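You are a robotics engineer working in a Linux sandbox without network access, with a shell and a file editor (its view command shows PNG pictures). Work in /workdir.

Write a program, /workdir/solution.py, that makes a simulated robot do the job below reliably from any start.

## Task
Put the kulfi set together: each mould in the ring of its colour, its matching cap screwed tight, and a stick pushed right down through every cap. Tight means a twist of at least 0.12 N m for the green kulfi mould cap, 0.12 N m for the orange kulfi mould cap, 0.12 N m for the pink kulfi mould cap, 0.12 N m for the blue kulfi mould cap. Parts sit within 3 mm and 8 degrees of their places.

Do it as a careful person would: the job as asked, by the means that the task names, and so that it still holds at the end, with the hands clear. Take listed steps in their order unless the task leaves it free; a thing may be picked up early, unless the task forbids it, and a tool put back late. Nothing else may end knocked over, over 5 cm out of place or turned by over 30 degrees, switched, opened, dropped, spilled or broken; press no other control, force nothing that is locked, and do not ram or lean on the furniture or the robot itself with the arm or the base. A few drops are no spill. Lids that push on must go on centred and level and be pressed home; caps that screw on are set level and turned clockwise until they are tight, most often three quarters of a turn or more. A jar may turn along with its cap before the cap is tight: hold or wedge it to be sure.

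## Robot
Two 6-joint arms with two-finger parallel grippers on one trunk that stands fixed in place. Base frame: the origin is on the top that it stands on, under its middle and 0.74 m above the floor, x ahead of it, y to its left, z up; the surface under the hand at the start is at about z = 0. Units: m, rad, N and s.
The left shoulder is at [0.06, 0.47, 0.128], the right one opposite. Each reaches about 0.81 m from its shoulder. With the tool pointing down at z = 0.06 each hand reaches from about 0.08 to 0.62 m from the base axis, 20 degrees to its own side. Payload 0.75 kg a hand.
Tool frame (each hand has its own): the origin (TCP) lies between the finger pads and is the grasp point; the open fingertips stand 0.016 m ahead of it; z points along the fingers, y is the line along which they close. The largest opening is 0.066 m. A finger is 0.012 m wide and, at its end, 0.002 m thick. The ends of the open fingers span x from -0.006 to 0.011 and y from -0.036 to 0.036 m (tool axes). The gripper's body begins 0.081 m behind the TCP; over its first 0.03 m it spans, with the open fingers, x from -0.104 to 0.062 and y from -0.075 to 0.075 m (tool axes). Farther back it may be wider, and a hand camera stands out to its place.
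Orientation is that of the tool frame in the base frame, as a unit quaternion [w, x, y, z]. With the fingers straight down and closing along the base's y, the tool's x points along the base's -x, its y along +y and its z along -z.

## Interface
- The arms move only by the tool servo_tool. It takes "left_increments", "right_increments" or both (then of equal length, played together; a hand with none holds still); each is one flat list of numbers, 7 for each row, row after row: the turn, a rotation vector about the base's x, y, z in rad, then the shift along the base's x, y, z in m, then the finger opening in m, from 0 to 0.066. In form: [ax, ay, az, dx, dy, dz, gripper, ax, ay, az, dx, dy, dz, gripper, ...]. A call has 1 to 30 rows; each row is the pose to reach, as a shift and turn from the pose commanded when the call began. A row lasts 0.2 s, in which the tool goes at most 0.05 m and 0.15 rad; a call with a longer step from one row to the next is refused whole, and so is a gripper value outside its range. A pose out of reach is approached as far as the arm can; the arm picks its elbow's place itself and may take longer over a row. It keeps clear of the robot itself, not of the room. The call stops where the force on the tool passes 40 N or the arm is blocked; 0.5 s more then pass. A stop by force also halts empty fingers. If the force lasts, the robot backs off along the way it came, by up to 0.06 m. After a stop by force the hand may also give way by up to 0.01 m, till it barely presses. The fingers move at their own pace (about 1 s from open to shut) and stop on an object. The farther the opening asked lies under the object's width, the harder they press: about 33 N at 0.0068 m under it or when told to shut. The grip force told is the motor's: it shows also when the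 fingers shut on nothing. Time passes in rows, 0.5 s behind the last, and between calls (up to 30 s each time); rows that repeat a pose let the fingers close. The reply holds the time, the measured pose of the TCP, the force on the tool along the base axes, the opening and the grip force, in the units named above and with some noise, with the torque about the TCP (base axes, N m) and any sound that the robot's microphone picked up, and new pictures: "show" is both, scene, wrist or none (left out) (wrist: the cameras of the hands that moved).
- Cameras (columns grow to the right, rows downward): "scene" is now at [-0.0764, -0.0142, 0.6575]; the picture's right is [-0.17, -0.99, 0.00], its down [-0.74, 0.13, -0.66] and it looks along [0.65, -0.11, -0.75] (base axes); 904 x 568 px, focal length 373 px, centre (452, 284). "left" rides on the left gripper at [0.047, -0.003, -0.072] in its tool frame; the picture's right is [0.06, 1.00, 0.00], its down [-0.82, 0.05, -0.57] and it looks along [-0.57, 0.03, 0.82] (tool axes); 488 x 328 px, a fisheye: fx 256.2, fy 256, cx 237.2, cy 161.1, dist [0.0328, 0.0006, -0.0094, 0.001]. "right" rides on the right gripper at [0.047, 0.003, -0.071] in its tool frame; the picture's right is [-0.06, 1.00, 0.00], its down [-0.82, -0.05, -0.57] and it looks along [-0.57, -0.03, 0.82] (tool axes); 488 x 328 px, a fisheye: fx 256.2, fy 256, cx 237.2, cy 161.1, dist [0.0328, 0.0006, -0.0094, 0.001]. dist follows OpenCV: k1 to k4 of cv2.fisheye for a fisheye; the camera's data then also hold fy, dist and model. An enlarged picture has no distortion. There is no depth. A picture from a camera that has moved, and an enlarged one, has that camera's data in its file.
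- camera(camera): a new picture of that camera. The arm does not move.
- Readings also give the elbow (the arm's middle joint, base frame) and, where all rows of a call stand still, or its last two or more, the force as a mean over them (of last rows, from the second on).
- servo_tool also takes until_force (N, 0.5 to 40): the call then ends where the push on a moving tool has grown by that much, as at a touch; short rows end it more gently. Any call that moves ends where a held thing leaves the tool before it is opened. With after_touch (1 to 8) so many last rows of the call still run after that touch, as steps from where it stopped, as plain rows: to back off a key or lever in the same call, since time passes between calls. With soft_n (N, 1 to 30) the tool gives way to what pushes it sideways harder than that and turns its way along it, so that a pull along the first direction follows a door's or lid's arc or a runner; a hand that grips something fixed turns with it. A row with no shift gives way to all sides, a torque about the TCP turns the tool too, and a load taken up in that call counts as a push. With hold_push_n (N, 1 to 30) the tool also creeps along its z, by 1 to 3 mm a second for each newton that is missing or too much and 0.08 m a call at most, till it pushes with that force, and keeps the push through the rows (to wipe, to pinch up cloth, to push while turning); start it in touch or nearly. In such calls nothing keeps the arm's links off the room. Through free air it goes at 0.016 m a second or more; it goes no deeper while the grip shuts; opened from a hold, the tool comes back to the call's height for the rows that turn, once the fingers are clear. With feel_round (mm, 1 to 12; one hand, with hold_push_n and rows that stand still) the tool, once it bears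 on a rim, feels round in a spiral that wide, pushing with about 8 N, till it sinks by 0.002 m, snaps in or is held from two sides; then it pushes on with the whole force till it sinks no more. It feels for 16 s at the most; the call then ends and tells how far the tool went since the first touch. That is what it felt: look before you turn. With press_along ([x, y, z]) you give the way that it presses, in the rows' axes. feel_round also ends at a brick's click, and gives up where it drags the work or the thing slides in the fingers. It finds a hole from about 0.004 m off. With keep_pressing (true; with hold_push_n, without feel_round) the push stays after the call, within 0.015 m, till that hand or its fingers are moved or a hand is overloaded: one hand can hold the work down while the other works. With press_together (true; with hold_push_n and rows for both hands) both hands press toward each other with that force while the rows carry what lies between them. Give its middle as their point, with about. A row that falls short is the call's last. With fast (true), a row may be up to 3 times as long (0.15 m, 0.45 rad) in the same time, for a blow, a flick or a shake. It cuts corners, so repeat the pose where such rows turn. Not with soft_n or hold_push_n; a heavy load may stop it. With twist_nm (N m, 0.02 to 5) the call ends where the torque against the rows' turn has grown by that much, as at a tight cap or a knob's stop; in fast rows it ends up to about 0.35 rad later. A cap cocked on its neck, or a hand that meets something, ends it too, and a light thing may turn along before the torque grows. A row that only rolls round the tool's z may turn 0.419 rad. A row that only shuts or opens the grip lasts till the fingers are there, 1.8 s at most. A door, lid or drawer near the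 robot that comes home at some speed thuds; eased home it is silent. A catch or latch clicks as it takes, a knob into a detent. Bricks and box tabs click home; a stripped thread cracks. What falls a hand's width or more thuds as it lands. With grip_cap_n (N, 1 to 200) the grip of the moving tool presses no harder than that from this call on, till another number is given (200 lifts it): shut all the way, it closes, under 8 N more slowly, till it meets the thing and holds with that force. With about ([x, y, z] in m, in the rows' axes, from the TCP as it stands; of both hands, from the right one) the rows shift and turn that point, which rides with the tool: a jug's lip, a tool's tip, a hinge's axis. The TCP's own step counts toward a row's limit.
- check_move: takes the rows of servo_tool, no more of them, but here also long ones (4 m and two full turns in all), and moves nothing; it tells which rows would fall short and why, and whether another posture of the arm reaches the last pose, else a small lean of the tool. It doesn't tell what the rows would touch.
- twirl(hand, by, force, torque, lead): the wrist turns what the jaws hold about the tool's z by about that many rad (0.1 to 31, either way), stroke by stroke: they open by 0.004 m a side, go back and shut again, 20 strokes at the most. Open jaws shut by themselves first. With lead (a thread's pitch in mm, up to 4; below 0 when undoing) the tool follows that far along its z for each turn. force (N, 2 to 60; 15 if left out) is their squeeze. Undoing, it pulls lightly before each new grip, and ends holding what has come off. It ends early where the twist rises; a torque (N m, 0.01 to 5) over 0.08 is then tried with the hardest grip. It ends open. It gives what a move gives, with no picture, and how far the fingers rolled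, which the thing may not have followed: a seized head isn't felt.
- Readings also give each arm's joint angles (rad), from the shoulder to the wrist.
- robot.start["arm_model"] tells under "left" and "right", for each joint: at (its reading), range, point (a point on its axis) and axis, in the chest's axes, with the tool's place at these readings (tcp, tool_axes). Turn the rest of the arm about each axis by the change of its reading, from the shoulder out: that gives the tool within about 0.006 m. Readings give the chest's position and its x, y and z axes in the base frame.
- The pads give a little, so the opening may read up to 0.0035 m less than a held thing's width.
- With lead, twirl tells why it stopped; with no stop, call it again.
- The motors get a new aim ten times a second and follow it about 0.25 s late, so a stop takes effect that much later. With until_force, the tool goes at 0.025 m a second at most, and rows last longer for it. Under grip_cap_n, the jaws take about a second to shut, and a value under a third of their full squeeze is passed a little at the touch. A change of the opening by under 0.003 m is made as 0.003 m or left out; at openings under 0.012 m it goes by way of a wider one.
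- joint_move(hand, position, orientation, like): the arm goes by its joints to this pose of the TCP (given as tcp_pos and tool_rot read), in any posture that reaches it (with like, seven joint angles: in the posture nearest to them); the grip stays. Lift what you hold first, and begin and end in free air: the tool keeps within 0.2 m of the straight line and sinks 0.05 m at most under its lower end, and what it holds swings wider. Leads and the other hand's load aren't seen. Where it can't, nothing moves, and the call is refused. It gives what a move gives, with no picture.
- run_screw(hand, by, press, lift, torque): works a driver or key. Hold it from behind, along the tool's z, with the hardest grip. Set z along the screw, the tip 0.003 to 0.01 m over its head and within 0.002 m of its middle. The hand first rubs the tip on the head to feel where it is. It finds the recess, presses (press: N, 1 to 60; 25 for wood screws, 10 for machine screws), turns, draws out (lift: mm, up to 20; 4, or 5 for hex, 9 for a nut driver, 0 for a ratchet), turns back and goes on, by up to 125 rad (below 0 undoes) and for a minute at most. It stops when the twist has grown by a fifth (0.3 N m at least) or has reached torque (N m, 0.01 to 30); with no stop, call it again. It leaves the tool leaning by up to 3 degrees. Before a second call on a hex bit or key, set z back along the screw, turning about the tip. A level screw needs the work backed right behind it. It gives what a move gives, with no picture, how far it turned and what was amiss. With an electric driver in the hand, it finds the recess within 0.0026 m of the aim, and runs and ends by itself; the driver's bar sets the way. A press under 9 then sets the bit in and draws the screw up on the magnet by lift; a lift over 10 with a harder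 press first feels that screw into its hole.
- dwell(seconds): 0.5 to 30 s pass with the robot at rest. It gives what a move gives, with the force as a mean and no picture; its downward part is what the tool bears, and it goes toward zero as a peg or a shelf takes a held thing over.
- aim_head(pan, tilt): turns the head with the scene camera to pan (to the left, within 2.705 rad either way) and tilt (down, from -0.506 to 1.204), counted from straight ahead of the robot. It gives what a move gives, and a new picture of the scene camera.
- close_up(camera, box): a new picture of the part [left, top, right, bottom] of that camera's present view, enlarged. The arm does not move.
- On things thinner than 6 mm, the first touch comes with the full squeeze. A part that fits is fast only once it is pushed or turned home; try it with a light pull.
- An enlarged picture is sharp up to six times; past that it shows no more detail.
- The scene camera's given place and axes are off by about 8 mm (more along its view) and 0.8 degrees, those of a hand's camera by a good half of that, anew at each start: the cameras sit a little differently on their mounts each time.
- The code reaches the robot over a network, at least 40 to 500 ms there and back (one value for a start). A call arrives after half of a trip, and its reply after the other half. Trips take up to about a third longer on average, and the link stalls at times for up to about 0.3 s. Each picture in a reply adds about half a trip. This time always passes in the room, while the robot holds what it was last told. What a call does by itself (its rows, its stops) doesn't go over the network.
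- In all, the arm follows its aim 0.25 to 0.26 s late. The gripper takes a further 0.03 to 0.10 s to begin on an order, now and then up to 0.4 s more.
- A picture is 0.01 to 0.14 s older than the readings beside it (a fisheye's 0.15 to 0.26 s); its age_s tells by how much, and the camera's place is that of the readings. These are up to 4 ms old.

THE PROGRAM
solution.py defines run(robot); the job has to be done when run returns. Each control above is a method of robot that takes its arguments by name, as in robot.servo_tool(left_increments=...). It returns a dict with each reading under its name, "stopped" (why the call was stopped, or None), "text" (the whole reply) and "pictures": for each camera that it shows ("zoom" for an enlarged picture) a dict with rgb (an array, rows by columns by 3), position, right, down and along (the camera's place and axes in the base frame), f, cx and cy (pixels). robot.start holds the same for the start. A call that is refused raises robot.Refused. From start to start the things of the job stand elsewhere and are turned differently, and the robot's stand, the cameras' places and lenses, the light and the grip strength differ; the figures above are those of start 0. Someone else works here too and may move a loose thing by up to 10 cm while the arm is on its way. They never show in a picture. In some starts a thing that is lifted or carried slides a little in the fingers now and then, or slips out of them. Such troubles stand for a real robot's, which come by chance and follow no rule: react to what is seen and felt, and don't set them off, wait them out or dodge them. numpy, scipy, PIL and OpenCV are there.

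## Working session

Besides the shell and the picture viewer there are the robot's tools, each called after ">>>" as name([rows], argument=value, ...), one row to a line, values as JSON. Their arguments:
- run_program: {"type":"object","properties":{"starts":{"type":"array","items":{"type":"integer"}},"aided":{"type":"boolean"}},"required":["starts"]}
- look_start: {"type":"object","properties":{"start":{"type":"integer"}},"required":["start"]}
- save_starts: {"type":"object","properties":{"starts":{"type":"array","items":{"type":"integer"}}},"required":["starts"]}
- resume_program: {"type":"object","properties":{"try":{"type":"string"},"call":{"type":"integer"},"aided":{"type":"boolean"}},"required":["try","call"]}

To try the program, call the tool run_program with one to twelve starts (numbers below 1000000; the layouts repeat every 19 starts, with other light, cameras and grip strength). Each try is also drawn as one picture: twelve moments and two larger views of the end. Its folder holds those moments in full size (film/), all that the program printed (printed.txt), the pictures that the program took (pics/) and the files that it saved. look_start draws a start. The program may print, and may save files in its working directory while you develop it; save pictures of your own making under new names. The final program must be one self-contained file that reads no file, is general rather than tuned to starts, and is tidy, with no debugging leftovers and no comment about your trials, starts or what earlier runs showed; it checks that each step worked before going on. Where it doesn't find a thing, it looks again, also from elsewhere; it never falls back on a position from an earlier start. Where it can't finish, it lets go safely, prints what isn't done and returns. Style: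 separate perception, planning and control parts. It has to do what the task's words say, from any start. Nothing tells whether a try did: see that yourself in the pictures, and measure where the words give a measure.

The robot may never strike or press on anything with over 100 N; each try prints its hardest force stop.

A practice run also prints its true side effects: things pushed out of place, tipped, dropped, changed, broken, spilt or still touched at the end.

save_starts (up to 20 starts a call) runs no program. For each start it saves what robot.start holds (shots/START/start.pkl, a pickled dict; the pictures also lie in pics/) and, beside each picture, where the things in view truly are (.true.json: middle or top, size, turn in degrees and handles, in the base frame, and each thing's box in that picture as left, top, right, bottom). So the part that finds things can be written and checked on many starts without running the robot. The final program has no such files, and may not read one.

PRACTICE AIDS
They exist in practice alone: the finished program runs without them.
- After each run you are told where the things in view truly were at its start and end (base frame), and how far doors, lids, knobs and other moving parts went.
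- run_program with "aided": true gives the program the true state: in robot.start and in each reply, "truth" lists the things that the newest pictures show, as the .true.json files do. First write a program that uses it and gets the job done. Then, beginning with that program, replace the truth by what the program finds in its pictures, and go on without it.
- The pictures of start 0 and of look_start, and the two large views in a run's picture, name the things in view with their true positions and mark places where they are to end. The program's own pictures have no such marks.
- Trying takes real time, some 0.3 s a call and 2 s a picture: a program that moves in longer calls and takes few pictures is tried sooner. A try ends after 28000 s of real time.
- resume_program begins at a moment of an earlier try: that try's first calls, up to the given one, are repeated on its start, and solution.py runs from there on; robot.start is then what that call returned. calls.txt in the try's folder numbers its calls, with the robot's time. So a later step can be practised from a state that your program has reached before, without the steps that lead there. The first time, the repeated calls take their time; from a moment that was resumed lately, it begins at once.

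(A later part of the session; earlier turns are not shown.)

```bash
cd /workdir; cat src/30_find.py src/35_calibrate.py; cat dev/n2.py dev/audit.py
```

```text
# ======================================================================================
# Perception: finding the things
# ======================================================================================


def sample(view, image, points, order=0):
    """The picture's values at these points of the room (nan outside it)."""
    return map_coordinates(image, np.moveaxis(view.project(points), -1, 0)[::-1], float, order, cval=np.nan)


def level_grid(xs, ys):
    return np.stack(np.meshgrid(xs, ys, [0.0]), -1).reshape(-1, 1, 3)


def patches(view, mask, level, least, most):
    """The connected patches over the table whose area (m^2, at that level) is in range."""
    count, labels, stats, middles = cv2.connectedComponentsWithStats(mask)
    for i in range(1, count):
        point = view.on_level(middles[i], level)
        area = stats[i, cv2.CC_STAT_AREA] * (length(point - view.pose.p) / view.focal[0]) ** 2
        if least < area < most and on_table(point):
            yield middles[i], labels == i


def find_stand(view):
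    """The middle of the stand's top, with x along its rings, or None."""
    masks = {c: view.mask(c) for c in COLOURS}
    spots = [(c, view.on_level(middle, STAND_TOP)) for c in COLOURS
             for middle, _ in patches(view, masks[c], STAND_TOP, 4e-4, 8e-3)]
    paint, margin = rim_points([(0.0286, 0, 0.0286, 0)], 12), rim_points([(0.039, 0, 0.039, 0)], 12)
    ranked = []
    for (c0, p0), (c1, p1) in itertools.combinations(spots, 2):
        pitch = ring_offset(c1)[0] - ring_offset(c0)[0]
        if c0 != c1 and abs(length(p1 - p0) - pitch) < 0.02:
            R = yawed(heading(p1 - p0))
            guess = Pose((p0 + p1 - R @ (ring_offset(c0) + ring_offset(c1))) / 2, R)
            score = sum(np.nansum(sample(view, masks[c], guess @ (paint + ring_offset(c))))
                        - np.nansum(sample(view, masks[c], guess @ (margin + ring_offset(c)))) for c in COLOURS)
            ranked.append((score, guess))
    ranked.sort(key=lambda entry: -entry[0])
    fits = [Fit(view, stand_parts(), guess, spread(0.02, 0.004, 0.01, 0.1), 0.015) for _, guess in ranked[:3]]
    best = max(fits, key=lambda fit: fit.support, default=None)
    if not best or best.support < 0.3:
        return None
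    return Pose(view.on_level(view.project(best.pose.p), STAND_TOP), yawed(heading(best.pose.R[:, 0])))


def hidden(view, colour):
    """Where the robot or a thing of another colour is in the way."""
    dark = view.hsv[..., 2] < 0.45 * np.median(view.hsv[::8, ::8, 2])
    return (dark | (view.hsv[..., 1] > 0.3)) & (view.mask(colour) == 0)


def likeness(view, thing, patch):
    """How well a thing's silhouette matches a patch; what other things hide counts for little."""
    silhouette = view.silhouette(thing.solid, thing.pose) > 0
    missing = silhouette & ~patch
    excused = 0.6 * np.count_nonzero(missing & hidden(view, thing.colour))
    return np.count_nonzero(patch & silhouette) / (np.count_nonzero(patch | silhouette) - excused)


def refit(view, thing, loose, gate, pivot=None, axes=None):
    """The thing as it is seen near where it is expected, and the length of outline matched.

    Unless other axes are given, those of `loose` are level, with x along the line of sight.
    """
    pivot = Pose(UP * (BULK[thing.kind] if pivot is None else pivot))
    axes = yawed(heading(thing.middle - view.pose.p)) if axes is None else axes
    fit = Fit(view, [Part(thing.colour, thing.solid, pivot.inverse())], thing.pose @ pivot, loose, gate, axes)
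    return thing.at(fit.pose @ pivot.inverse()), fit.support


def filling(view, thing):
    """The share of a thing's silhouette that has its colour, where nothing else is in the way."""
    silhouette = view.silhouette(thing.solid, thing.pose) > 0
    shown = np.count_nonzero(silhouette & (view.mask(thing.colour) > 0))
    return shown / max(np.count_nonzero(silhouette & ~hidden(view, thing.colour)), 1)


def second_guesses(view, thing, loose, gate, pivot, axes):
    """Fits that allow for more: a standing stick may only lean sideways, but a mould may have swung any way."""
    if thing.kind == "stick" and axes is None and not thing.lying:
        yield refit(view, thing, np.maximum(loose, [0, 0, 0, 0.03, 0, 0]), gate)
    else:
        yield refit(view, thing, 3 * loose, 2 * gate, pivot, axes)
    if thing.kind == "mould":
        middle = Pose(UP * BULK["mould"])
        for tilt, way in itertools.product((0.7, 1.4), np.arange(6) * math.pi / 3):
            swung = thing.pose @ middle @ Pose(R=yawed(way + tilt, tilt, -way - tilt)) @ middle.inverse()
            yield refit(view, thing.at(swung), spread(0.03, 0.03, 0.5, 0.5), 0.03)


def confirm(view, thing, loose, gate, pivot=None, axes=None):
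    """The pose in which a thing is seen near where it is expected, or None if it isn't there."""
    seen, support = refit(view, thing, loose, gate, pivot, axes)
    fits = [(1.3 * support, seen)] if support > 0.025 and filling(view, seen) > 0.65 else []
    if not fits or support < 0.11:
        fits += [(support, seen) for seen, support in second_guesses(view, thing, loose, gate, pivot, axes)
                 if support > 0.04 and filling(view, seen) > 0.85]
    return max(fits, key=lambda fit: fit[0])[1].pose if fits else None


def confirm_ring(view, stand, colour):
    """How far from its expected place a ring of the stand is seen, or None if it isn't there."""
    guess = stand @ Pose(ring_offset(colour))
    fit = Fit(view, stand_parts(ring_offset(colour)), guess, spread(0.01, 0.002, 1e-4, 0.01), 0.008)
    paint = fit.pose @ rim_points([(0.0286, 0, 0.0286, 0)], 24)
    shown, covered = (np.nansum(sample(view, image, paint)) for image in (view.mask(colour), hidden(view, colour) * 1))
    return fit.pose.p - guess.p if fit.support > 0.045 and shown > 0.8 * (view.shows(paint).sum() - covered) else None


def find_opening(view, guess, radius, within=0.009):
    """The middle of a level, round opening near a guess (a lit rim round a hollow), or None."""
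    steps = np.arange(-within, within, 0.0002)
    middles, circle = guess + level_grid(steps, steps), rim_points([(1, 0, 1, 0)])[:24]
    brightness, scores = view.rgb.mean(2), []
    for size in radius + np.array([-0.0004, 0, 0.0004]):
        rim, hollow = (sample(view, brightness, middles + circle * (size + way * 0.0007), 1) for way in (1, -1))
        scores.append(np.nansum(np.tanh(2 * (rim - hollow) / (rim + hollow + 0.02)), axis=1) / len(circle))
    scores = np.max(scores, 0)
    return middles[scores.argmax(), 0] if scores.max() > 0.22 else None


def find_mouth(view, stand, colour, home):
    """The middle of a mould's mouth, as it lies to its ring, or None."""
    shift = confirm_ring(view, stand, colour)
    seen = None if shift is None else find_opening(view, home + shift, MOUTH_HOLE)
    return None if seen is None else seen - shift


def find_stick_ends(view, stick):
    """The pose of a held stick from where its two ends are seen, or None.

    The hand's camera looks almost along the stick, so its sides alone say little about its tip.
    """
    eye, radius, span = view.pose.p, STICK[0][0], STICK_LENGTH
    first = unit(stick.pose.p - eye)
    second = unit(stick.pose.axis - (stick.pose.axis @ first) * first)
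    reach = angle(first, stick.pose @ (UP * span) - eye)
    angles = np.arange(-0.12, reach + 0.25, 0.0005)
    rays = np.outer(np.cos(angles), first) + np.outer(np.sin(angles), second)
    colours = np.stack([sample(view, view.rgb[..., k], eye + rays, 1) for k in range(3)], -1) + 0.004
    tints = colours / colours.sum(1, keepdims=True)
    off = np.linalg.norm(tints - np.nanmedian(tints[(angles > 0.15 * reach) & (angles < 0.6 * reach)], 0), axis=1)
    evidence = np.cumsum(np.nan_to_num(np.maximum(0.095 - off, -0.05), nan=-0.05))
    last = np.argmax(evidence - np.minimum.accumulate(evidence))
    ends = []
    for index, inward, guess in ((evidence[:last + 1].argmin(), 1, 0), (last, -1, span)):
        sight = stick.pose @ (UP * guess) - eye
        bearing = angles[index] + inward * radius * abs(unit(sight) @ stick.pose.axis) / length(sight)
        ends.append(first * math.cos(bearing) + second * math.sin(bearing))
    across = np.cross(np.cross(first, second), stick.pose.axis)
    top = ends[1] * ((stick.pose.p - eye) @ across) / (ends[1] @ across)
    aside = length(np.cross(top, ends[0]))
    tip = ends[0] * (top @ ends[0] + math.sqrt(max(span ** 2 - aside ** 2, 0)))
    pose = Pose(eye + tip, swing(stick.pose.axis, top - tip) @ stick.pose.R)
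    return pose if length(pose.p - stick.pose.p) < 0.025 else None


def resting_spread(thing):
    """How a thing that rests on the table may differ from a guess."""
    if thing.lying:
        return spread(0.015, 0.001, 0.04, 0.3)
    return spread(0.006 if thing.kind == "stick" else 0.015, 0.001, 0.004)


def short_of_top(view, thing):
    """The guess to fit from: a fit draws a standing stick's outline out to its top, but not back to it."""
    if thing.kind != "stick" or thing.lying:
        return thing
    return thing.at(thing.pose + unit((view.pose.p - thing.middle) * LEVEL) * 0.007)


def unexplained(view, colour, known):
    """The mask of a colour, less the silhouettes of the known things."""
    mask = view.mask(colour)
    for thing in known:
        if thing.colour == colour:
            mask = mask & (1 - cv2.dilate(view.silhouette(thing.solid, thing.pose), np.ones((5, 5), np.uint8)))
    return mask


def without_paint(view, mask, ring):
    """A mask less the narrow paint of a ring of the stand, but with anything broader that lies across it."""
    size = int(0.014 * view.focal[0] / length(ring - view.pose.p)) // 2 * 2 + 1
    broad = cv2.morphologyEx(mask, cv2.MORPH_OPEN, cv2.getStructuringElement(cv2.MORPH_ELLIPSE, (size, size)))
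    return np.where(cv2.dilate(view.silhouette(RING, Pose(ring)), np.ones((5, 5), np.uint8)), broad, mask)


def find_loose(view, colour, known, stand):
    """The mould and the cap of a colour, if they rest on the table or on top of the stand."""
    found, mask = {}, without_paint(view, unexplained(view, colour, known), stand @ ring_offset(colour))
    for middle, patch in patches(view, mask, 0.02, 6e-4, 8e-3):
        on_stand = np.all(np.abs(stand.inverse() @ view.on_level(middle, STAND_TOP))[:2] < STAND_HALF_SIDES)
        readings = []
        for kind in ("mould", "cap"):
            rests = [Thing(kind, colour, pose + UP * STAND_TOP * on_stand) for pose in resting_poses(kind)]
            usual, *others = [r.at(r.pose + (view.on_level(middle, r.middle[2]) - r.middle)) for r in rests]
            for guess in [usual] + sorted(others, key=lambda other: -likeness(view, other, patch))[:2]:
                thing = refit(view, guess, resting_spread(guess), 0.012)[0]
                readings.append((likeness(view, thing, patch) - 0.04 * (guess is not usual), thing))
        score, thing = max(readings, key=lambda entry: entry[0])
        if score > max(0.62, found.get(thing.kind, (0,))[0]):
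            found[thing.kind] = score, thing
    return [thing for _, thing in found.values()]


def long_axis(points):
    """The pose of the smallest rectangle round points on the table, x along it, and its sides."""
    corners = cv2.boxPoints(cv2.minAreaRect(np.float32(points[:, :2])))
    short, long = sorted(np.diff(corners[:3], axis=0), key=length)
    return Pose([*corners.mean(0), 0], yawed(heading(long))), length(long), length(short)


def find_block(view):
    """The middle of the footprint of the brown block that holds the sticks, or None."""
    hue, saturation, _ = np.moveaxis(view.hsv, -1, 0)
    brown = ((np.abs(hue - 22) < 9) & (saturation > 0.33) & (saturation < 0.66)).astype(np.uint8)
    brown = cv2.morphologyEx(brown, cv2.MORPH_OPEN, np.ones((3, 3), np.uint8))
    brown = cv2.morphologyEx(brown, cv2.MORPH_CLOSE, np.ones((7, 7), np.uint8))
    for middle, patch in patches(view, brown, 0.02, 0.003, 0.02):
        filled = cv2.fillConvexPoly(0 * brown, cv2.convexHull(cv2.findNonZero(patch.astype(np.uint8))), 1)
        steps = np.arange(-0.11, 0.11, 0.002)
        feet = view.on_level(middle, 0.02) * LEVEL + level_grid(steps, steps)
        feet = feet[np.all(sample(view, filled, feet + np.outer([0.002, 0.034], UP)) == 1, axis=1), 0]
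        if len(feet) > 500 and not (patch[[0, -1]].any() or patch[:, [0, -1]].any()):
            place, *sides = long_axis(feet)
            if np.allclose(sides, BLOCK_SIDES, rtol=0.2):
                return place
    return None


def find_standing_sticks(view, block):
    """The sticks that stand in the block."""
    wood = cv2.dilate(view.mask("wood"), np.ones((3, 3), np.uint8))
    feet = block @ level_grid(np.arange(-0.08, 0.08, 0.002), np.arange(-0.024, 0.025, 0.002))

    def share(heights):
        return np.nan_to_num(sample(view, wood, feet + np.outer(heights, UP))).mean(1)

    score = share(np.linspace(0.04, 0.147, 24)) + 0.5 * share(np.linspace(0.135, 0.149, 6))
    score -= 0.7 * share(np.linspace(0.155, 0.17, 6)) + 0.2 * share(np.linspace(0.015, 0.03, 6))
    sticks = []
    while score.max() > 0.95 and len(sticks) < len(COLOURS):
        foot = feet[score.argmax(), 0]
        guess = short_of_top(view, Thing("stick", "wood", Pose(foot + UP * (STICK_TOP - STICK_LENGTH))))
        sticks.append(refit(view, guess, spread(0.008, 0.0005, 0.02), 0.006, pivot=0)[0])
        sight = unit((foot - view.pose.p) * LEVEL)
        score[np.abs(np.cross(sight, feet[:, 0] - foot)[:, 2]) < 0.012] = 0
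    return sticks


def find_lying_sticks(view, known):
    """The sticks that lie on the table."""
    sticks = []
    for _, patch in patches(view, unexplained(view, "wood", known), 0.003, 2.5e-4, 2e-3):
        place, long, short = long_axis(view.on_level(np.argwhere(patch)[:, ::-1], 0.003))
        if 0.6 * STICK_LENGTH < long < 1.15 * STICK_LENGTH and short < 0.014:
            sticks.append(Thing("stick", "wood", place @ resting_poses("stick")[0]))
    return sticks


def find_stick_top(view, hole):
    """How far above the hole of a cap the wood of a stick reaches."""
    heights, side = np.arange(0.008, STICK_LENGTH, 0.001), unit(np.cross(UP, hole - view.pose.p))
    fan = hole + heights[:, None, None] * (UP + np.outer(np.linspace(-0.09, 0.09, 7), side))
    wood = np.nan_to_num(sample(view, view.mask("wood"), fan)).max(1)
    return heights[np.cumsum(wood - 0.5).argmax()]


def find_stack(view, colour, mould, cap):
    """For each kind of part that a ring holds, its shift from its home as it is seen; None if unclear.

    `mould` and `cap` are the home poses at that ring.
    """
    mouth, hole, home = mould @ (UP * MOUTH), cap @ (UP * BOSS_TOP), np.zeros(3)
    if np.nanmean(sample(view, view.mask(colour), mouth + rim_points([(0.012, 0, 0.016, 0)]))) < 0.6:
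        return {}
    stick = find_stick_top(view, hole)
    if stick > 0.025:
        return {"mould": home, "cap": home, "stick": UP * max(stick - 0.003 - (STICK_LENGTH - STICK_DEPTH), 0)}
    seen = find_opening(view, mouth, MOUTH_HOLE)
    if seen is not None:
        return {"mould": seen - mouth}
    seen = find_opening(view, hole, BOSS_HOLE)
    return None if seen is None else {"mould": home, "cap": seen - hole}


def find_leaflet(view, stand):
    """The middle of the leaflet's footprint, with x pointing away from its reader."""
    light = cv2.blur(view.rgb.min(2), (3, 3))
    corners = stand @ (np.array(list(itertools.product((-0.18, 0.18), (-0.06, 0.06), (-STAND_TOP, 0)))))
    cv2.fillConvexPoly(light, cv2.convexHull(np.int32(view.project(corners))), float("nan"))
    slope = np.array([LEAFLET_FOOT, 0, LEAFLET_HEIGHT])
    foot = np.outer(np.linspace(-0.48, 0.48, 20) * LEAFLET_WIDTH, Y) - X * LEAFLET_FOOT
    side = np.outer(np.linspace(0.03, 0.8, 10), slope) - X * LEAFLET_FOOT
    inner, outer = ([foot + slope * 0.03 * s] + [side + Y * k * (LEAFLET_WIDTH / 2 - 0.008 * s) for k in (-1, 1)]
                    for s in (1, -1))
    grid = level_grid(np.arange(0.3, 0.8, 0.008), np.arange(-0.4, 0.4, 0.008))
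    best = (-np.inf, None)
    for yaw in np.radians(np.arange(-30, 31, 3)):
        inside, outside = (sample(view, light, grid + np.concatenate(p) @ yawed(yaw).T) for p in (inner, outer))
        score = np.nansum(np.clip((inside - outside) / (inside + outside + 1e-6), -0.2, 0.2), axis=1)
        if score.max() > best[0]:
            best = score.max(), Pose(grid[score.argmax(), 0], yawed(yaw))
    return best[1] if best[0] > 2.5 else None


def find_fingertips(views):
    """Pixels of the outer corners of the two open fingertips, from views of one hand's camera.

    The fingers are what stays dark while the background changes.
    """
    value = cv2.resize(np.max([v.hsv[..., 2] for v in views], 0), None, fx=4, fy=4, interpolation=cv2.INTER_CUBIC)
    height, width = value.shape
    corners = []
    for side, left in ((-1, 0), (1, width // 2)):
        half = value[:, left:left + width // 2]
        dark, light = np.percentile(half[height // 6:2 * height // 3], [12, 50])
        _, labels, stats, _ = cv2.connectedComponentsWithStats((half < dark + 0.4 * (light - dark)).astype(np.uint8))
        rows, columns = np.nonzero(labels == 1 + stats[1:, cv2.CC_STAT_AREA].argmax())
        forward = -side * 0.5 * columns - 0.87 * rows
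        tip = forward > forward.max() - 2
        corners.append((np.array([columns[tip].mean() + left, rows[tip].mean()]) + 0.5) / 4 - 0.5)
    return np.array(corners)


class Sighting:
    """The stand as one camera saw it; `joints` are the readings of that camera's arm."""

    def __init__(self, camera, view, fit, joints=None):
        self.camera, self.joints, self.stand = camera, joints, view.pose.inverse() @ fit.pose
        covariance = np.linalg.inv(fit.information + np.eye(6) * 100) + np.diag(np.repeat([0.0003, 0.002], 3) ** 2)
        self.weight = np.linalg.inv(np.linalg.cholesky(covariance))


def calibrate(sightings, stand, scene_camera, hands):
    """Joint offsets and camera mounts that make all sightings agree on one level stand.

    `hands` gives for each arm its kinematics and the rays (in its camera's axes) to its fingertips.
    Returns the stand, the correction of the scene camera and, for each arm, its joint offsets and
    its camera's mount.
    """
    def unpack(x):
        arms = {name: (x[9 + 12 * i:15 + 12 * i], kinematics.mount.nudged(x[15 + 12 * i:21 + 12 * i]))
                for i, (name, (kinematics, _)) in enumerate(hands.items())}
        return stand.nudged(np.r_[x[:2], 0, 0, 0, x[2]]), Pose().nudged(x[3:9]), arms

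    def residuals(x):
        level_stand, scene_mount, arms = unpack(x)
        out = [x / usual]
        for seen in sightings:
            if seen.camera == "scene":
                eye = scene_camera @ scene_mount
            else:
                offsets, mount = arms[seen.camera]
                eye = hands[seen.camera][0].pose(seen.joints + offsets) @ mount
            out.append(seen.weight @ level_stand.step_to(eye @ seen.stand))
        for name, (_, rays) in hands.items():
            out.append(np.cross(arms[name][1].inverse() @ FINGER_CORNERS, rays).ravel() / 0.0003)
        return np.concatenate(out)

    joint_usual = [0.02, 0.008, 0.008, 0.05, 0.025, 0.04]
    usual = np.r_[0.1, 0.1, 0.3, [0.008] * 3, [0.01] * 3, np.tile(joint_usual + [0.005] * 3 + [0.005] * 3, len(hands))]
    rough = least_squares(residuals, 0 * usual, x_scale=usual)
    return unpack(least_squares(residuals, rough.x, x_scale=usual, loss="cauchy", f_scale=3).x)

exec(open('/workdir/dev/n1.py').read().split("if __name__")[0])
def hand2(d,n,cam,cal):
    stand,sm,found,hands,casts=cal; p=load(glob.glob(f'{d}/pics/{n:03d}_*.png')[0]); k,mount,_=hands[cam]
    tool=k.pose(k.joints(stated_pose(p)@mount.inverse())+found[cam][0])
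    return View(p,tool@found[cam][1],casts[cam]),tool
def aims(d):
    """(picture number, camera, number of the last plain hand picture) of the enlarged hand pictures"""
    fs=sorted(glob.glob(d+'/pics/*.png'),key=lambda f:int(os.path.basename(f).split('_')[0])); last=None
    for f in fs:
        n,name=os.path.basename(f)[:-4].split('_')
        if name in('left','right'): last=name,int(n)
        if name=='zoom' and json.load(open(f[:-3]+'json'))['position'][0]>0.03: yield int(n),*last
LOOSE=np.array([0.003,0.0004,0.004,0.015,0.08,0.015])
def held_fit(view,tool,load):
    seen=confirm(view,load.at(tool@load.pose),LOOSE,0.008,(load.pose.inverse()@(UP*0.005))[2],tool.R)
    return seen and load.at(tool.inverse()@seen)
def first_load(view,tool):
    st=Thing('stick','wood',Pose()); fits=[]
    for l in np.radians([0,10,-10,17,-17]):
        ld=held(st,l); t,s=refit(view,ld.at(tool@ld.pose),LOOSE,0.008,0.125,tool.R); fits.append((s*filling(view,t),l,st.at(tool.inverse()@t.pose)))
    return max(fits,key=lambda f:f[0])[2]
def profile(view,stick):
    eye,span=view.pose.p,STICK_LENGTH; first=unit(stick.pose.p-eye); second=unit(stick.pose.axis-(stick.pose.axis@first)*first)
    reach=angle(first,stick.pose@(UP*span)-eye); angles=np.arange(-0.12,reach+0.25,0.0005); rays=np.outer(np.cos(angles),first)+np.outer(np.sin(angles),second)
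    colours=np.stack([sample(view,view.rgb[...,k],eye+rays,1) for k in range(3)],-1)+0.004; tints=colours/colours.sum(1,keepdims=True)
    return angles,np.linalg.norm(tints-np.nanmedian(tints[(angles>0.15*reach)&(angles<0.6*reach)],0),axis=1),tints
if __name__=='__main__':
    d=sys.argv[1]; cal=recal(d); ims=[]; prev=None
    for n,cam,m in aims(d):
        if m!=prev: ld=first_load(*hand2(d,m,cam,cal)); prev=m
        v,tool=hand2(d,n,cam,cal); l2=held_fit(v,tool,ld) or ld; st=l2.at(tool@l2.pose); e=find_stick_ends(v,st)
        a,off,t=profile(v,st)
        print(n,cam,'fit',(l2.pose.p*1e3).round(1),lean(l2),'ends',e and ((tool.inverse()@e).p*1e3).round(1),e and lean(st.at(tool.inverse()@e)),'off',off[:360:20].round(2))
        if e: ld=st.at(tool.inverse()@e)
        if n in (682,685,719,733,736,915): ims.append(overlay(v,[(STICK,e or st.pose)],zoom=1))
    sheet(ims,3)
# kinematic dry run of the whole job with perfect perception: reports the least clearance of every motion
exec(open('/workdir/dev/w.py').read())
import inspect as _i
START=pickle.load(open('/workdir/shots/0/start.pkl','rb'))
class Bot:
    start=START
    class Refused(Exception): pass
Arm.SAG=np.zeros(6); Arm.FRICTION=np.full(6,1e-9); Arm.STIFFNESS=np.full(6,1e9)
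Arm.is_holding=property(lambda a:a.opening==0); Arm.fix_aim=lambda a:None
Arm.pose=property(lambda a:a.kinematics.pose(a.encoders))
Rig.call=lambda *a,**k:None; Rig.look=lambda *a:None
confirm=lambda v,t,*a:t.pose; confirm_ring=lambda *a:np.zeros(3); find_opening=lambda v,g,*a:g; find_stick_ends=lambda v,s:s.pose; short_of_top=lambda v,t:t
WORST={}; DETAIL={}; CUR=[None]
def aim_along(a,aims,pace=1.0,**o):
    j=CUR[0]; w=j.world; names=[f.function for f in _i.stack(0)[1:12]]; names=[n for n in names if n not in('glide','<module>','work','trial','<genexpr>')]
    frames=[f.frame for f in _i.stack(0)[1:12]]; target=[f.f_locals['thing'] for f in frames if f.f_code.co_name=='grasp']
    travel='travel' in names; other=j.rig.other(a); ob=arm_balls(other.kinematics,other.joints,hand_balls(other.gap))
    obs=w.obstacles(target if not travel else (),table=True)
    a.gap=a.opening or a.width; hand=a.balls if travel else HAND_BODY
    q0=a.encoders
    for aim in aims:
        for q in np.linspace(a.encoders,aim,2+int(np.abs(aim-a.encoders).max()/0.04)):
            b=arm_balls(a.kinematics,q,hand)
            for what,c in (('room',obs.clearance(b)),('arms',separation(arm_balls(a.kinematics,q,hand_balls(a.gap)),ob))):
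                key=what+' '+'<'.join(dict.fromkeys(names[:5]))
                if c<WORST.get(key,1):
                    WORST[key]=c
                    if c<0.007 and what=='room':
                        i=int(np.argmin([obs.clearance(x[None]) for x in b])); sh=[Obstacles([(Pose(p,R),h[0],r[0])]).clearance(b[i][None]) for p,R,h,r in zip(obs.p,obs.R,obs.half,obs.rounding)]; k=int(np.argmin(sh))
                        DETAIL[key]=f"{a.name} {a.load} ball {i}/{len(b)} {b[i].round(3)} obstacle {k} {obs.p[k].round(3)} {obs.half[k,0].round(3)} seg {[x is aim for x in aims].index(True)}/{len(aims)} start {a.kinematics.pose(q0).p.round(3)} {q0.round(2)} goal {aims[-1].round(2)}" 
        a.encoders=a.aim=np.array(aim)
    a.reading=a.kinematics.pose(a.encoders)
Arm.aim_along=aim_along
_pr=plan_route; NR=Counter()
def plan_route(*a):
    t=time.time(); r=_pr(*a); NR[len(r)]+=1; NR['t']=max(NR['t'],round(time.time()-t,1)); return r
def survey(j):
    j.park_both(); w=j.world
    w.done={k for k,t in w.fitted.items() if k[0]!='cap' or t.tight}
    for (k,c),t in w.fitted.items(): t.pose=w.home(k,c)
Job.survey=survey
_tw=Job.twist_cap
Job.twist_cap=lambda j,*a,**k:(_tw(j,*a,**k),True)[1]
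_dr=Job.drag_stand
def drag(j,c,p):
    _dr(j,c,p); st=j.world.stand
    for _ in range(8):
        lever=st.R@ring_offset(c); spin=np.cross(lever,p/8)/(STAND_GYRATION**2+lever@lever); st=st.nudged(np.r_[p/8-np.cross(spin,lever),spin])
    j.world.move_stand(st)
Job.drag_stand=drag
def trial(s,seed):
    WORST.clear(); NR.clear(); j=CUR[0]=Job(Bot); j.world=w=world_of(s); w.origin=w.stand; rng=np.random.default_rng([s,seed])
    for t in w.loose: t.pose=t.pose+np.r_[rng.normal(0,0.003,2),0]*(t.kind!='stick')
    for _ in range(seed and 2):
        t=w.loose[rng.integers(8)]
        for _ in range(50):
            d=yawed(rng.uniform(0,7))[:,0]*rng.uniform(0.03,0.1); p=t.pose+d
            if w.obstacles([t]).clearance(placed(p,solid_balls(t.solid)))>0.01 and on_table(p.p): t.pose=p; break
    for a in j.arms: a.encoders=a.aim=a.kinematics.rest(); a.gap=OPEN
    for a in j.arms:
        for q in plan_calibration(a.kinematics,w): j.travel(a,q)
        j.park(a)
    import io,contextlib; out=io.StringIO(); j.TRIES=1
    with contextlib.redirect_stdout(out): j.work()
    print(s,seed,dict(NR),'undone',j.undone(),out.getvalue().split('\n')[:-1][:3],{k:round(v*1e3) for k,v in WORST.items() if v<0.007 and not (v>0 and 'seat_mould' in k)},*['\n    '+DETAIL[k] for k,v in WORST.items() if v<0.007 and k in DETAIL and not (v>0 and 'seat_mould' in k)],flush=True)
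for seed in map(int,sys.argv[2:]):
    for s in eval(sys.argv[1]): trial(s,seed)
```

```bash
cd /workdir; cat src/50_plans.py src/60_control.py src/90_run.py
```

```text
# ======================================================================================
# Planning: where to look, grasp, hand over and put down
# ======================================================================================

# The fingers' opening before the grasp and on the part, their squeeze, how far off the hand first
# looks at the part, how far above its home it has to be to pass into it, and the room left to others.
Handling = namedtuple("Handling", "opening width force standoff entry margin", defaults=[0.006])
HANDLING = {"mould": Handling(OPEN, 0.043, 18, 0.095, 0.07), "cap": Handling(OPEN, 0.051, 18, 0.07, 0.02),
            "stick": Handling(0.026, 0.005, 40, 0.055, 0.095)}
# Spots by which a hemmed-in part can be taken: how far along it, how deep in the fingers, how thick.
Spot = namedtuple("Spot", "height depth width")
SPOTS = {"mould": [Spot(0.02, 0.008, 0.026), Spot(0.057, 0.008, 0.044), Spot(0.09, 0.008, 0.043)],
         "cap": [Spot(0.0175, 0.0135, 0.013), Spot(0.008, 0.012, 0.05)],
         "stick": [Spot(height, 0.014, 0.005) for height in (0.012, 0.04, 0.0725, 0.105, 0.133)]}
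LIFT, GRAZE, SCREWING_REACH, ROLL_LIMIT = 0.045, 0.002, 0.558, 2.8
LEANS = np.radians([0, 10, -10, 17, -17, 24, -24, 32, -32, 45, -45])
MEETING = np.array([0.24, 0, 0.32])
Reach = namedtuple("Reach", "cost tool")


def plan_calibration(kinematics, world):
    """Joint poses, varied in lean and roll, from which the hand's camera sees the rings."""
    rings = sorted((world.ring(c) for c in COLOURS), key=kinematics.distance)
    target, obstacles, poses = (rings[0] + 2 * rings[1]) / 3, world.obstacles(), []
    for roll, least_lean in ((-2.7, 0), (-1.4, 0.7), (0, 0), (1.4, 0.5), (2.7, 0.3)):
        for lean, distance in itertools.product(np.arange(least_lean, 1.2, 0.1), (0.13, 0.16, 0.19, 0.22)):
            q = kinematics.solve(kinematics.facing(target, lean, roll) @ Pose([0.01, 0, -distance]))
            if q is not None and obstacles.clearance(arm_balls(kinematics, q, hand_balls(OPEN))) > 0.04:
                poses.append(q)
                break
    return poses


def plan_look(kinematics, point, roll, sight):
    """The least leaning pose of the tool that has a point at `sight` in its axes."""
    for lean in np.radians(np.arange(0, 70, 2)):
        tool = kinematics.facing(point, lean, roll) @ Pose(-np.array(sight))
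        if kinematics.solve(tool) is not None:
            return tool
    raise Setback("a place is too far off to look at")


def plan_side_looks(kinematics, world, point, roll, hand):
    """Joint poses from which the hand's camera sees a point beside what the hand holds, one for each side."""
    obstacles = world.obstacles(table=True)
    for side in (1, -1):
        for distance in (0.13, 0.16, 0.19):
            q = kinematics.joints(plan_look(kinematics, point, roll, (0.01, 0.075 * side, distance)))
            if obstacles.clearance(arm_balls(kinematics, q, hand)) > 0.03:
                yield q
                break


def usual_spot(kind, lean):
    from_top = math.cos(lean) > 0.6
    height, depth = {"mould": ((0.057, 0), (0.087, 0)), "cap": ((0.006, 0.011), (0.0085, 0.011)),
                     "stick": ((0.0725, 0.014), (0.125, 0.008))}[kind][from_top]
    return Spot(height, depth, HANDLING[kind].width)


def handling_at(kind, spot):
    """How to take a part by an unusual spot: with the fingers barely open and close to other things."""
    return HANDLING[kind]._replace(opening=spot.width + 0.013, width=spot.width, margin=0.002) if spot else HANDLING[kind]


def held(thing, lean, spot=None):
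    """The part as it sits in the hand (tool axes); at lean 0 the tool points straight at its top."""
    height, depth, _ = spot or usual_spot(thing.kind, lean)
    pad = Pose([0.001 if thing.kind == "cap" else 0.0025, 0, depth], yawed(0, math.pi + lean))
    return thing.at(pad @ Pose(-UP * height))


def held_height(load):
    """How far along a held part the tool's origin lies."""
    return load.pose.inverse().p[2]


def held_from_top(load):
    return load.pose.axis[2] < -0.6


def backed(tool, distance):
    return tool + -distance * tool.axis


def above_table(tool, opening):
    """The tool, raised if its fingers would press into the table."""
    return tool + UP * max(-GRAZE - lowest(placed(tool, finger_balls(opening))), 0)


def aligned(tool, load, pose):
    """The tool, turned and shifted as little as it takes to have the held part at a pose."""
    R = swing(tool.R @ load.pose.axis, pose.axis) @ tool.R
    return Pose(pose.p - R @ load.pose.p, R)


def tool_poses(pose, load, count):
    """Poses of the tool, all round the part's axis, that have the held part at this pose."""
    upright = along(pose.p, pose.axis)
    return [upright @ Pose(R=yawed(spin)) @ load.pose.inverse() for spin in np.arange(count) * 2 * math.pi / count]


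def strain(q):
    """How awkward a posture is."""
    near_limit = np.maximum(0.15 - np.minimum(q - Kinematics.LOW, Kinematics.HIGH - q), 0)
    return 0.15 * abs(q[5]) + 0.6 * abs(q[3]) + 6 * near_limit.sum()


def plan_reach(kinematics, obstacles, pose, load, rise, rivals=(), spot=None):
    """The best Reach for having a held part at a pose, or None.

    The hand also has to be able to back off from there, and to rise by so much. `rivals` are
    places of things like it, which its camera had better not see in one line with the part.
    """
    handling, best = handling_at(load.kind, spot), None
    hand = hand_balls(handling.opening)
    for tool in tool_poses(pose, load, 36):
        joints = [kinematics.solve(tool)]
        if joints[0] is None or lowest(placed(tool, hand)) < -GRAZE or lowest(placed(tool, HAND_BODY)) < 0.012:
            continue
        joints += [kinematics.solve(backed(tool, handling.standoff)), kinematics.solve(tool + UP * rise)]
        if all(q is not None and abs(q[5] - joints[0][5]) < 1 for q in joints):
            clear = min(obstacles.clearance(arm_balls(kinematics, q, hand)) for q in joints)
            cost = max(strain(q) for q in joints) + 100 * max(0.025 - clear, 0)
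            cost += 200 * sum(max(0.018 - abs((rival - tool.p) @ tool.R[:, 1]), 0) for rival in rivals)
            if clear > handling.margin and (best is None or cost < best.cost):
                best = Reach(cost, tool)
    return best


def plan_fitting(kinematics, world, load, colour):
    """The best Reach for putting a held part into the set at a ring, or None."""
    home, slant = world.home(load.kind, colour), angle(load.pose.axis, -UP)
    if load.kind == "cap":
        is_nearer_arm = kinematics.side * home.p[1] >= 0
        in_reach = kinematics.distance(home.p) < SCREWING_REACH + (0.025 if is_nearer_arm else 0.006)
        possible = in_reach and slant < 0.1 and held_height(load) < CAP_TOP + 0.012
        return Reach(10 * kinematics.distance(home.p), kinematics.facing(home.p)) if possible else None
    tip_in_sight = -0.03 < load.pose.p[0] < kinematics.mount.p[0] + 0.001
    if slant > 0.85 or (load.kind == "stick" and not tip_in_sight):
        return None
    there = [thing for (_, ring), thing in world.fitted.items() if ring == colour]
    reach = plan_reach(kinematics, world.obstacles(there), home, load, HANDLING[load.kind].entry + 0.005)
    return reach and Reach(reach.cost + 4 * slant, reach.tool)


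def plan_taking(kinematics, world, thing, colour):
    """The cost of the best way for a hand to hold a part so as to fit it, and that hold; or None."""
    options = []
    for lean in LEANS[np.abs(LEANS) < 0.6]:
        reach = plan_fitting(kinematics, world, held(thing, lean), colour)
        if reach:
            options.append((reach.cost, held(thing, lean)))
    return min(options, key=lambda option: option[0], default=None)


def grasps(kinematics, world, thing, spot=None):
    """The ways for a hand to take a resting part: (Reach, hold), least leaning first."""
    obstacles = world.obstacles([thing])
    rivals = [other.middle for other in world.loose if other is not thing and other.colour == thing.colour == "wood"]
    square = math.pi / 2 if thing.lying else math.pi * (thing.pose.axis[2] < 0)
    for lean in LEANS[np.abs(LEANS) < (0.35 if thing.kind == "stick" else 0.8)]:
        for way in (1, -1) if thing.lying else (1,):
            load = held(thing, way * (square + lean), spot)
            reach = plan_reach(kinematics, obstacles, thing.pose, load, LIFT, rivals, spot)
            if reach and not world.has_failed_twice(reach.tool):
                yield Reach(reach.cost + 3 * abs(lean), reach.tool), load


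def plan_regrip(kinematics, world, stick):
    """The best Reach for taking hold of a stick that stands in a cap."""
    reach = min((reach for reach, _ in grasps(kinematics, world, stick)), key=lambda reach: reach.cost, default=None)
    if not reach:
        raise Setback("a stick that stands too high is out of reach")
    return reach


Pick = namedtuple("Pick", "cost arm tool spot", defaults=[None])


def can_hand_over(load):
    """Whether the top of a held part is free for the other hand; either end of a stick will do."""
    return load.kind == "stick" or not held_from_top(load)


def plan_pick(arms, world, thing, colour):
    """The best Pick from which a part gets to its ring, at once or by a handover; or None."""
    picks = []
    for arm, other in (arms, arms[::-1]):
        taking = plan_taking(other.kinematics, world, thing, colour)
        for reach, load in grasps(arm.kinematics, world, thing):
            fitting = plan_fitting(arm.kinematics, world, load, colour)
            if fitting:
                picks.append(Pick(reach.cost + fitting.cost, arm, reach.tool))
            elif taking and can_hand_over(load):
                picks.append(Pick(reach.cost + taking[0] + 4, arm, reach.tool))
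    return min(picks, key=lambda pick: pick.cost, default=None)


def free_places(world, thing):
    """Clear places on the table between the arms, the roomiest and most central first."""
    obstacles, places = world.obstacles([thing]), []
    for x, y in itertools.product(np.arange(0.06, 0.45, 0.02), np.arange(-0.26, 0.27, 0.02)):
        room = obstacles.clearance(np.array([[x, y, 0.03, 0.026], [x, y, 0.11, 0.05]]))
        if room > 0.015:
            places.append((abs(y) + 0.3 * x - 3 * min(room, 0.06), np.array([x, y, 0])))
    return [place for _, place in sorted(places, key=lambda entry: entry[0])]


def plan_relay(arms, arm, world, thing, loads, colour):
    """A hold, and the pose in which to put the part down, so that it gets on to its ring; or None."""
    obstacles, best = world.obstacles([thing]), (np.inf, None)
    for tried, place in enumerate(free_places(world, thing)[:50]):
        options = ((plan_reach(arm.kinematics, obstacles, rest + place, load, LIFT), load, rest + place) for load in loads
                   for rest in resting_poses(thing.kind)[:4] if abs(rest.axis[2] + load.pose.axis[2]) < 0.65)
        reach, load, rest = next((option for option in options if option[0]), (None,) * 3)
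        onward = reach and plan_pick(arms, world.without(thing), thing.at(rest), colour)
        if onward:
            cost = reach.cost + onward.cost + 2 * (load is not loads[0]) + 0.1 * tried
            best = min(best, (cost, (load, rest)), key=lambda entry: entry[0])
        if best[1] and tried >= 4:
            break
    return best[1]


def plan_relay_pick(arms, world, thing, colour):
    """A Pick from which a part gets to its ring by being put down on the way, or None."""
    for arm in sorted(arms, key=lambda arm: arm.kinematics.distance(thing.middle)):
        ways = sorted(grasps(arm.kinematics, world, thing), key=lambda way: way[0].cost)
        plan = ways and plan_relay(arms, arm, world, thing, [load for _, load in ways], colour)
        if plan:
            return next(Pick(reach.cost, arm, reach.tool) for reach, load in ways if load is plan[0])
    return None


def plan_tight_pick(arms, world, thing, _):
    """A Pick that gets a hemmed-in part out by any spot that the fingers can get at, or None."""
    spots = [spot for spot in SPOTS[thing.kind]
             if thing.lying or (spot.height - BULK[thing.kind]) * thing.pose.axis[2] >= 0]
    picks = [Pick(reach.cost, arm, reach.tool, spot) for arm, spot in itertools.product(arms, spots)
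             for reach, _ in grasps(arm.kinematics, world, thing, spot)]
    return min(picks, key=lambda pick: pick.cost, default=None)


def plan_letting_go(kinematics, world, hand):
    """A pose of the tool that has the hand and its load just above a clear place, or None."""
    obstacles = world.obstacles()
    for place, lean in itertools.product(free_places(world, None), (0.5, 0)):
        tool = kinematics.facing(place, lean)
        tool = tool + UP * (0.015 - lowest(placed(tool, hand)))
        joints = [kinematics.solve(pose) for pose in (tool, tool + UP * LIFT, backed(tool, 0.1))]
        if all(q is not None and obstacles.clearance(arm_balls(kinematics, q, hand)) > 0.01 for q in joints):
            return tool
    return None


def plan_search(kinematics, world):
    """Joint poses from which the hand's camera sees what the head may not: behind the stand first."""
    obstacles = world.obstacles(table=True)
    behind = world.stand.p * LEVEL + X * 0.08 + Y * 0.1 * kinematics.side
    for x, y in (behind[:2] * [1, kinematics.side], (0.55, 0.3), (0.45, 0.5), (0.25, 0.25), (0.1, 0.15)):
        for lean in np.arange(0, 1, 0.1):
            q = kinematics.solve(kinematics.facing(np.array([x, y * kinematics.side, 0]), lean) @ Pose([0.1, 0, -0.27]))
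            if q is not None and obstacles.clearance(arm_balls(kinematics, q, hand_balls(OPEN))) > 0.04:
                yield q
                break


def plan_drag(arms, world):
    """A ring and a pull on it that bring all rings within reach for screwing; or None.

    The stand stays close to where it was found and clear of the other things.
    """
    offsets = np.array([ring_offset(colour) for colour in COLOURS])
    outline = np.array([(x, y, -0.04, 0.012) for x in np.linspace(-0.17, 0.17, 18) for y in (-0.05, 0.05)])

    def excess(stand):
        return max(min(arm.kinematics.distance(ring) for arm in arms) for ring in stand @ offsets) - SCREWING_REACH

    if excess(world.stand) < 0.004:
        return None
    around, best = world.obstacles(world.fitted.values(), stand=False), (20 * excess(world.stand), None)
    empty = [colour for colour in COLOURS if ("mould", colour) not in world.fitted]
    for colour, way in itertools.product(empty, np.radians(np.arange(0, 360, 10))):
        stand, step = world.stand, yawed(way)[:, 0] * 0.004
        for count in range(1, 20):
            lever = stand.R @ ring_offset(colour)
            spin = np.cross(lever, step) / (STAND_GYRATION ** 2 + lever @ lever)
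            stand = stand.nudged(np.r_[step - np.cross(spin, lever), spin])
            moved = world.origin.step_to(stand)
            if length(moved[:3]) > 0.04 or abs(moved[5]) > 0.38 or around.clearance(placed(stand, outline)) < 0.002:
                break
            cost = 20 * max(excess(stand) + 0.004, 0) + length(moved[:3]) + 0.1 * abs(moved[5])
            best = min(best, (cost, (colour, step * count)), key=lambda entry: entry[0])
    return best[1]


def plan_handover(giver, taker, world, given, taken):
    """Poses of the two tools at which one hand can take a part from the other, or None."""
    obstacles, handling, best = world.obstacles(table=True), HANDLING[given.kind], (np.inf, None)

    def postures(kinematics, pose, load, opening):
        for tool in tool_poses(pose, load, 24):
            near, far = kinematics.solve(tool), kinematics.solve(backed(tool, handling.standoff))
            if near is not None and far is not None and np.abs(near - far).max() < 0.8 and min(near[4], far[4]) > 0.35:
                balls, backed_off = (arm_balls(kinematics, q, hand_balls(opening)) for q in (near, far))
                if min(obstacles.clearance(balls), obstacles.clearance(backed_off)) > 0.035:
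                    yield strain(near), tool, balls

    for tilt in np.radians([0, 20, -20, 45, -45]):
        axis = Y * taker.side * math.cos(tilt) + UP * math.sin(tilt)
        pose = along(MEETING - axis * BULK[given.kind], axis)
        for gives, takes in itertools.product(postures(giver, pose, given, handling.opening),
                                              list(postures(taker, pose, taken, handling.opening))):
            apart = separation(gives[2], takes[2])
            cost = gives[0] + takes[0] + 200 * max(0.035 - apart, 0)
            if apart > 0.008 and cost < best[0]:
                best = cost, (gives[1], takes[1])
    return best[1]

# ======================================================================================
# Control: the arms and the cameras
# ======================================================================================


class Stopped(Setback):
    """A move ended early; the message is the robot's reason."""


class Arm:
    """One arm, driven in joint space with its calibration and its friction allowed for.

    The motors' aim has to lead the joints by their sag plus their friction in the direction of
    motion. So the aim is kept track of, and the lead that each way takes is learnt while moving.
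    """

    SAG = np.array([0, -0.011, -0.011, 0, -0.002, 0])
    FRICTION = np.array([0.004, 0.011, 0.013, 0.004, 0.0035, 0.006])
    STIFFNESS = np.array([43, 220, 165, 10, 37, 10])
    ONE_CALL_SWEEP = 2.18  # a stop on torque counts from its call's start, so a stroke must not be split

    def __init__(self, rig, name):
        self.rig, self.name = rig, name
        self.signs = np.array([-1, 1, 1, -1, 1, -1]) if name == "left" else np.ones(6)
        self.offsets, self.friction = np.zeros(6), {1: self.FRICTION.copy(), -1: self.FRICTION.copy()}
        start = rig.reply
        model = start["arm_model"][name]
        tool = Pose(np.add(model["tcp"], start["chest position"]), squared_up(model["tool_axes"]))
        self.kinematics = Kinematics(1 if name == "left" else -1, tool.inverse() @ stated_pose(start["pictures"][name]))
        self.opening, self.load, self.width = OPEN, None, 0.0
        self.take_readings(start)
        self.aim = self.kinematics.joints(self.reading) + self.SAG

    def take_readings(self, reply):
        self.encoders = np.delete(reply[self.name + "_joint angles"], 2) * self.signs
        self.reading = Pose(reply[self.name + "_tcp_pos"], self.kinematics.pose(self.encoders).R)
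        self.gap = reply[self.name + "_finger_gap"]
        self.force = np.array(reply[self.name + "_force"])
        self.torque = np.array(reply[self.name + "_wrist_torque"])

    @property
    def pose(self):
        """Where the tool truly is."""
        fk = self.kinematics.pose
        return fk(self.encoders + self.offsets) @ fk(self.encoders).inverse() @ self.reading

    @property
    def joints(self):
        return self.encoders + self.offsets

    @property
    def balls(self):
        return hand_balls(self.gap, self.load)

    @property
    def carried(self):
        """The held part where it is in the room."""
        return self.load.at(self.pose @ self.load.pose)

    @property
    def is_parked(self):
        return np.abs(self.joints - self.kinematics.rest()).max() < 0.15

    @property
    def is_holding(self):
        """Whether the shut fingers stand as far apart as the part that they took is thick."""
        return self.opening == 0 and abs(self.gap - self.width) < min(0.006, 0.7 * self.width)

    def aim_along(self, aims, pace=1.0, **options):
        """Send the motors' aim through these joint readings, at a share of full speed."""
        fk, rows, last = self.kinematics.pose, [], self.aim
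        for aim in aims:
            probes = [fk(q) for q in np.linspace(last, aim, 9)]
            steps = np.array([a.step_to(b) for a, b in zip(probes, probes[1:])]).reshape(-1, 2, 3)
            count = 8 * (np.linalg.norm(steps, axis=2) / (0.042, 0.135)).max() / pace
            rows += list(np.linspace(last, aim, 2 + int(count))[1:])
            last = aim
        for first in range(0, len(rows), 30):
            origin, flat = fk(self.aim), []
            for self.aim in rows[first:first + 30]:
                step = origin.step_to(fk(self.aim))
                flat += [*step[3:], *step[:3], self.opening]
            reply = self.rig.call("servo_tool", **{self.name + "_increments": [float(v) for v in flat]}, **options)
            if reply["stopped"] or "out of reach" in reply["text"]:
                self.aim = self.kinematics.joints(self.reading)
                raise Stopped(reply["stopped"] or f"the {self.name} arm fell short")

    def glide(self, waypoints, pace=1.0, most=1.2):
        """Move through joint waypoints; the lead is at most so many times the friction."""
        start = last = self.joints
        lead, aims = self.aim + self.offsets - last, []
        for q in waypoints:
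            way = np.sign(q - last) * (np.abs(q - last) > 0.0008)
            friction = np.where(way > 0, self.friction[1], self.friction[-1])
            kept = np.clip(way * (lead - self.SAG), 0.8 * friction, most * friction)
            lead, last = np.where(way == 0, lead, self.SAG + way * kept), q
            aims.append(q - self.offsets + lead)
        self.aim_along(aims, pace)
        lag = np.clip(way * (self.aim + self.offsets - self.joints - self.SAG), 0.3 * self.FRICTION, 2.2 * self.FRICTION)
        for sign, friction in self.friction.items():
            friction += 0.5 * (lag - friction) * (way == sign) * (sign * (self.joints - start) > 0.005)

    def fix_aim(self):
        """Name the motors' aim outright, since shifts and stops let it drift (in free air only)."""
        aim = self.kinematics.pose(self.aim)
        x, y, z, w = Rotation.from_matrix(aim.R).as_quat()
        self.rig.call("joint_move", hand=self.name, position=aim.p.tolist(), orientation=[w, x, y, z],
                      like=np.insert(self.aim * self.signs, 2, 0).tolist())

    def travel(self, goal, obstacles):
        """Go to a joint goal over the obstacles, slowing down at the end."""
        *corners, before, _ = [self.joints] + plan_route(self.kinematics, obstacles, self.joints, goal, self.balls)
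        if np.allclose(before, goal):
            before = corners.pop()
        reach = max(np.abs(goal - before).max(), 0.12)
        self.glide(corners[1:] + [before] + [goal + (before - goal) * left / reach for left in (0.1, 0.04, 0.01, 0)])
        self.fix_aim()

    def line(self, goal, step=0.012):
        """Move the tool along a straight line."""
        start = self.pose
        way = start.step_to(goal)
        count = 2 + int(max(length(way[:3]) / step, length(way[3:]) / 0.08))
        shares = np.r_[np.arange(1, count) / count, 1 - 0.3 / count, 1]
        self.glide([self.kinematics.joints(start.nudged(way * share)) for share in shares])

    def settle(self, goal, tolerance=0.0015, tries=4):
        for _ in range(tries):
            error = self.pose.step_to(goal)
            if length(error[:3]) < tolerance and length(error[3:]) < 8 * tolerance:
                break
            self.glide([self.kinematics.joints(goal)], most=2.5)
        return length(self.pose.p - goal.p)

    def nudge(self, lead, pace=1.0):
        """Aim so far ahead of where the joints are; those without a lead are held by their friction."""
        self.aim_along([self.encoders + self.SAG + lead], pace)

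    def trim(self, point, target, tolerance=0.0008, tries=10):
        """Bring a point that rides with the tool over a target, by the wrist alone."""
        boost = np.zeros(2)
        for _ in range(tries):
            error, before = (target - self.pose @ point)[:2], self.joints
            if length(error) < tolerance:
                break
            step = np.clip(np.linalg.solve(self.kinematics.jacobian(before, point)[:2, 3:5], error), -0.03, 0.03)
            way = np.sign(step) * (np.abs(step) > 0.0015)
            self.nudge(np.r_[0, 0, 0, step + way * (0.002 + boost), 0])
            boost = (boost + 0.0015) * (way * (self.joints - before)[3:5] < 0.001) * np.abs(way)
        return length((target - self.pose @ point)[:2])

    def sink(self, distance):
        """Lower (or raise) the tool by the shoulder alone, which keeps it from straying sideways."""
        way = 1 if distance > 0 else -1
        self.nudge(SHOULDER * (distance / self.kinematics.distance(self.pose.p) + way * self.friction[way][1]))

    def press(self, force):
        """Press straight down on what the tool touches, till the force reads about so much."""
        lever, push = self.kinematics.jacobian(self.joints, np.zeros(3))[2], 0.6 * force
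        for _ in range(3):
            self.nudge(SHOULDER * self.friction[1] * (force > 0) - push * lever / self.STIFFNESS, 0.3)
            if force < 20 or abs(self.force[2] - force) < 2:
                break
            push += np.clip(0.8 * (force - self.force[2]), -6, 6)

    def retreat(self, shift):
        """Move away by a shift, leaning where that is out of reach otherwise."""
        goal = self.pose + shift
        self.line(goal if self.kinematics.solve(goal) is not None else self.kinematics.leaned(goal, goal.p))

    def roll(self, to, **options):
        self.aim_along([np.r_[self.aim[:5], to - self.offsets[5]]], 1.1, **options)

    def grip(self, opening, force=None):
        if opening != self.opening or force:
            self.opening = opening
            self.aim_along([self.aim] * 2, **({"grip_cap_n": force} if force else {}))


class Rig:
    """The robot's two arms and three cameras."""

    def __init__(self, robot):
        self.robot, self.reply = robot, robot.start
        self.arms = {name: Arm(self, name) for name in ("left", "right")}
        self.lenses = dict(robot.start["pictures"])
        self.casts = {name: colour_cast(picture) for name, picture in self.lenses.items()}
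        self.scene_mount, self.head = Pose(), None

    def call(self, name, **arguments):
        try:
            reply = getattr(self.robot, name)(**arguments)
        except self.robot.Refused as refusal:
            raise Setback(f"{name} was refused: {refusal}") from None
        if "left_tcp_pos" in reply:
            for arm in self.arms.values():
                arm.take_readings(reply)
        return reply

    def other(self, arm):
        return self.arms["left" if arm.name == "right" else "right"]

    def aim_head(self, pan, tilt):
        if (pan, tilt) != self.head:
            self.head, self.lenses["scene"] = (pan, tilt), self.call("aim_head", pan=pan, tilt=tilt)["pictures"]["scene"]

    def camera_pose(self, camera):
        if camera == "scene":
            return stated_pose(self.lenses[camera]) @ self.scene_mount
        return self.arms[camera].pose @ self.arms[camera].kinematics.mount

    def look(self, camera, points=None):
        """A new view; with points, one that is enlarged to just take them in."""
        if camera != "scene":
            self.call("dwell", seconds=0.5)
        if points is None:
            picture = self.call("camera", camera=camera)["pictures"][camera]
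        else:
            box = View(self.lenses[camera], self.camera_pose(camera)).box_around(points)
            picture = self.call("close_up", camera=camera, box=box)["pictures"]["zoom"]
        return View(picture, self.camera_pose(camera), self.casts[camera])



def run(robot):
    job = Job(robot)
    for stages in ((job.prepare, job.work), (job.finish,)):
        try:
            for stage in stages:
                stage()
        except Setback as setback:
            print(f"Stopped: {setback}")
    for kind, colour in job.undone():
        print(f"Not done: the {kind} at the {colour} ring")
    if not job.undone():
        print("The kulfi set is put together")
```

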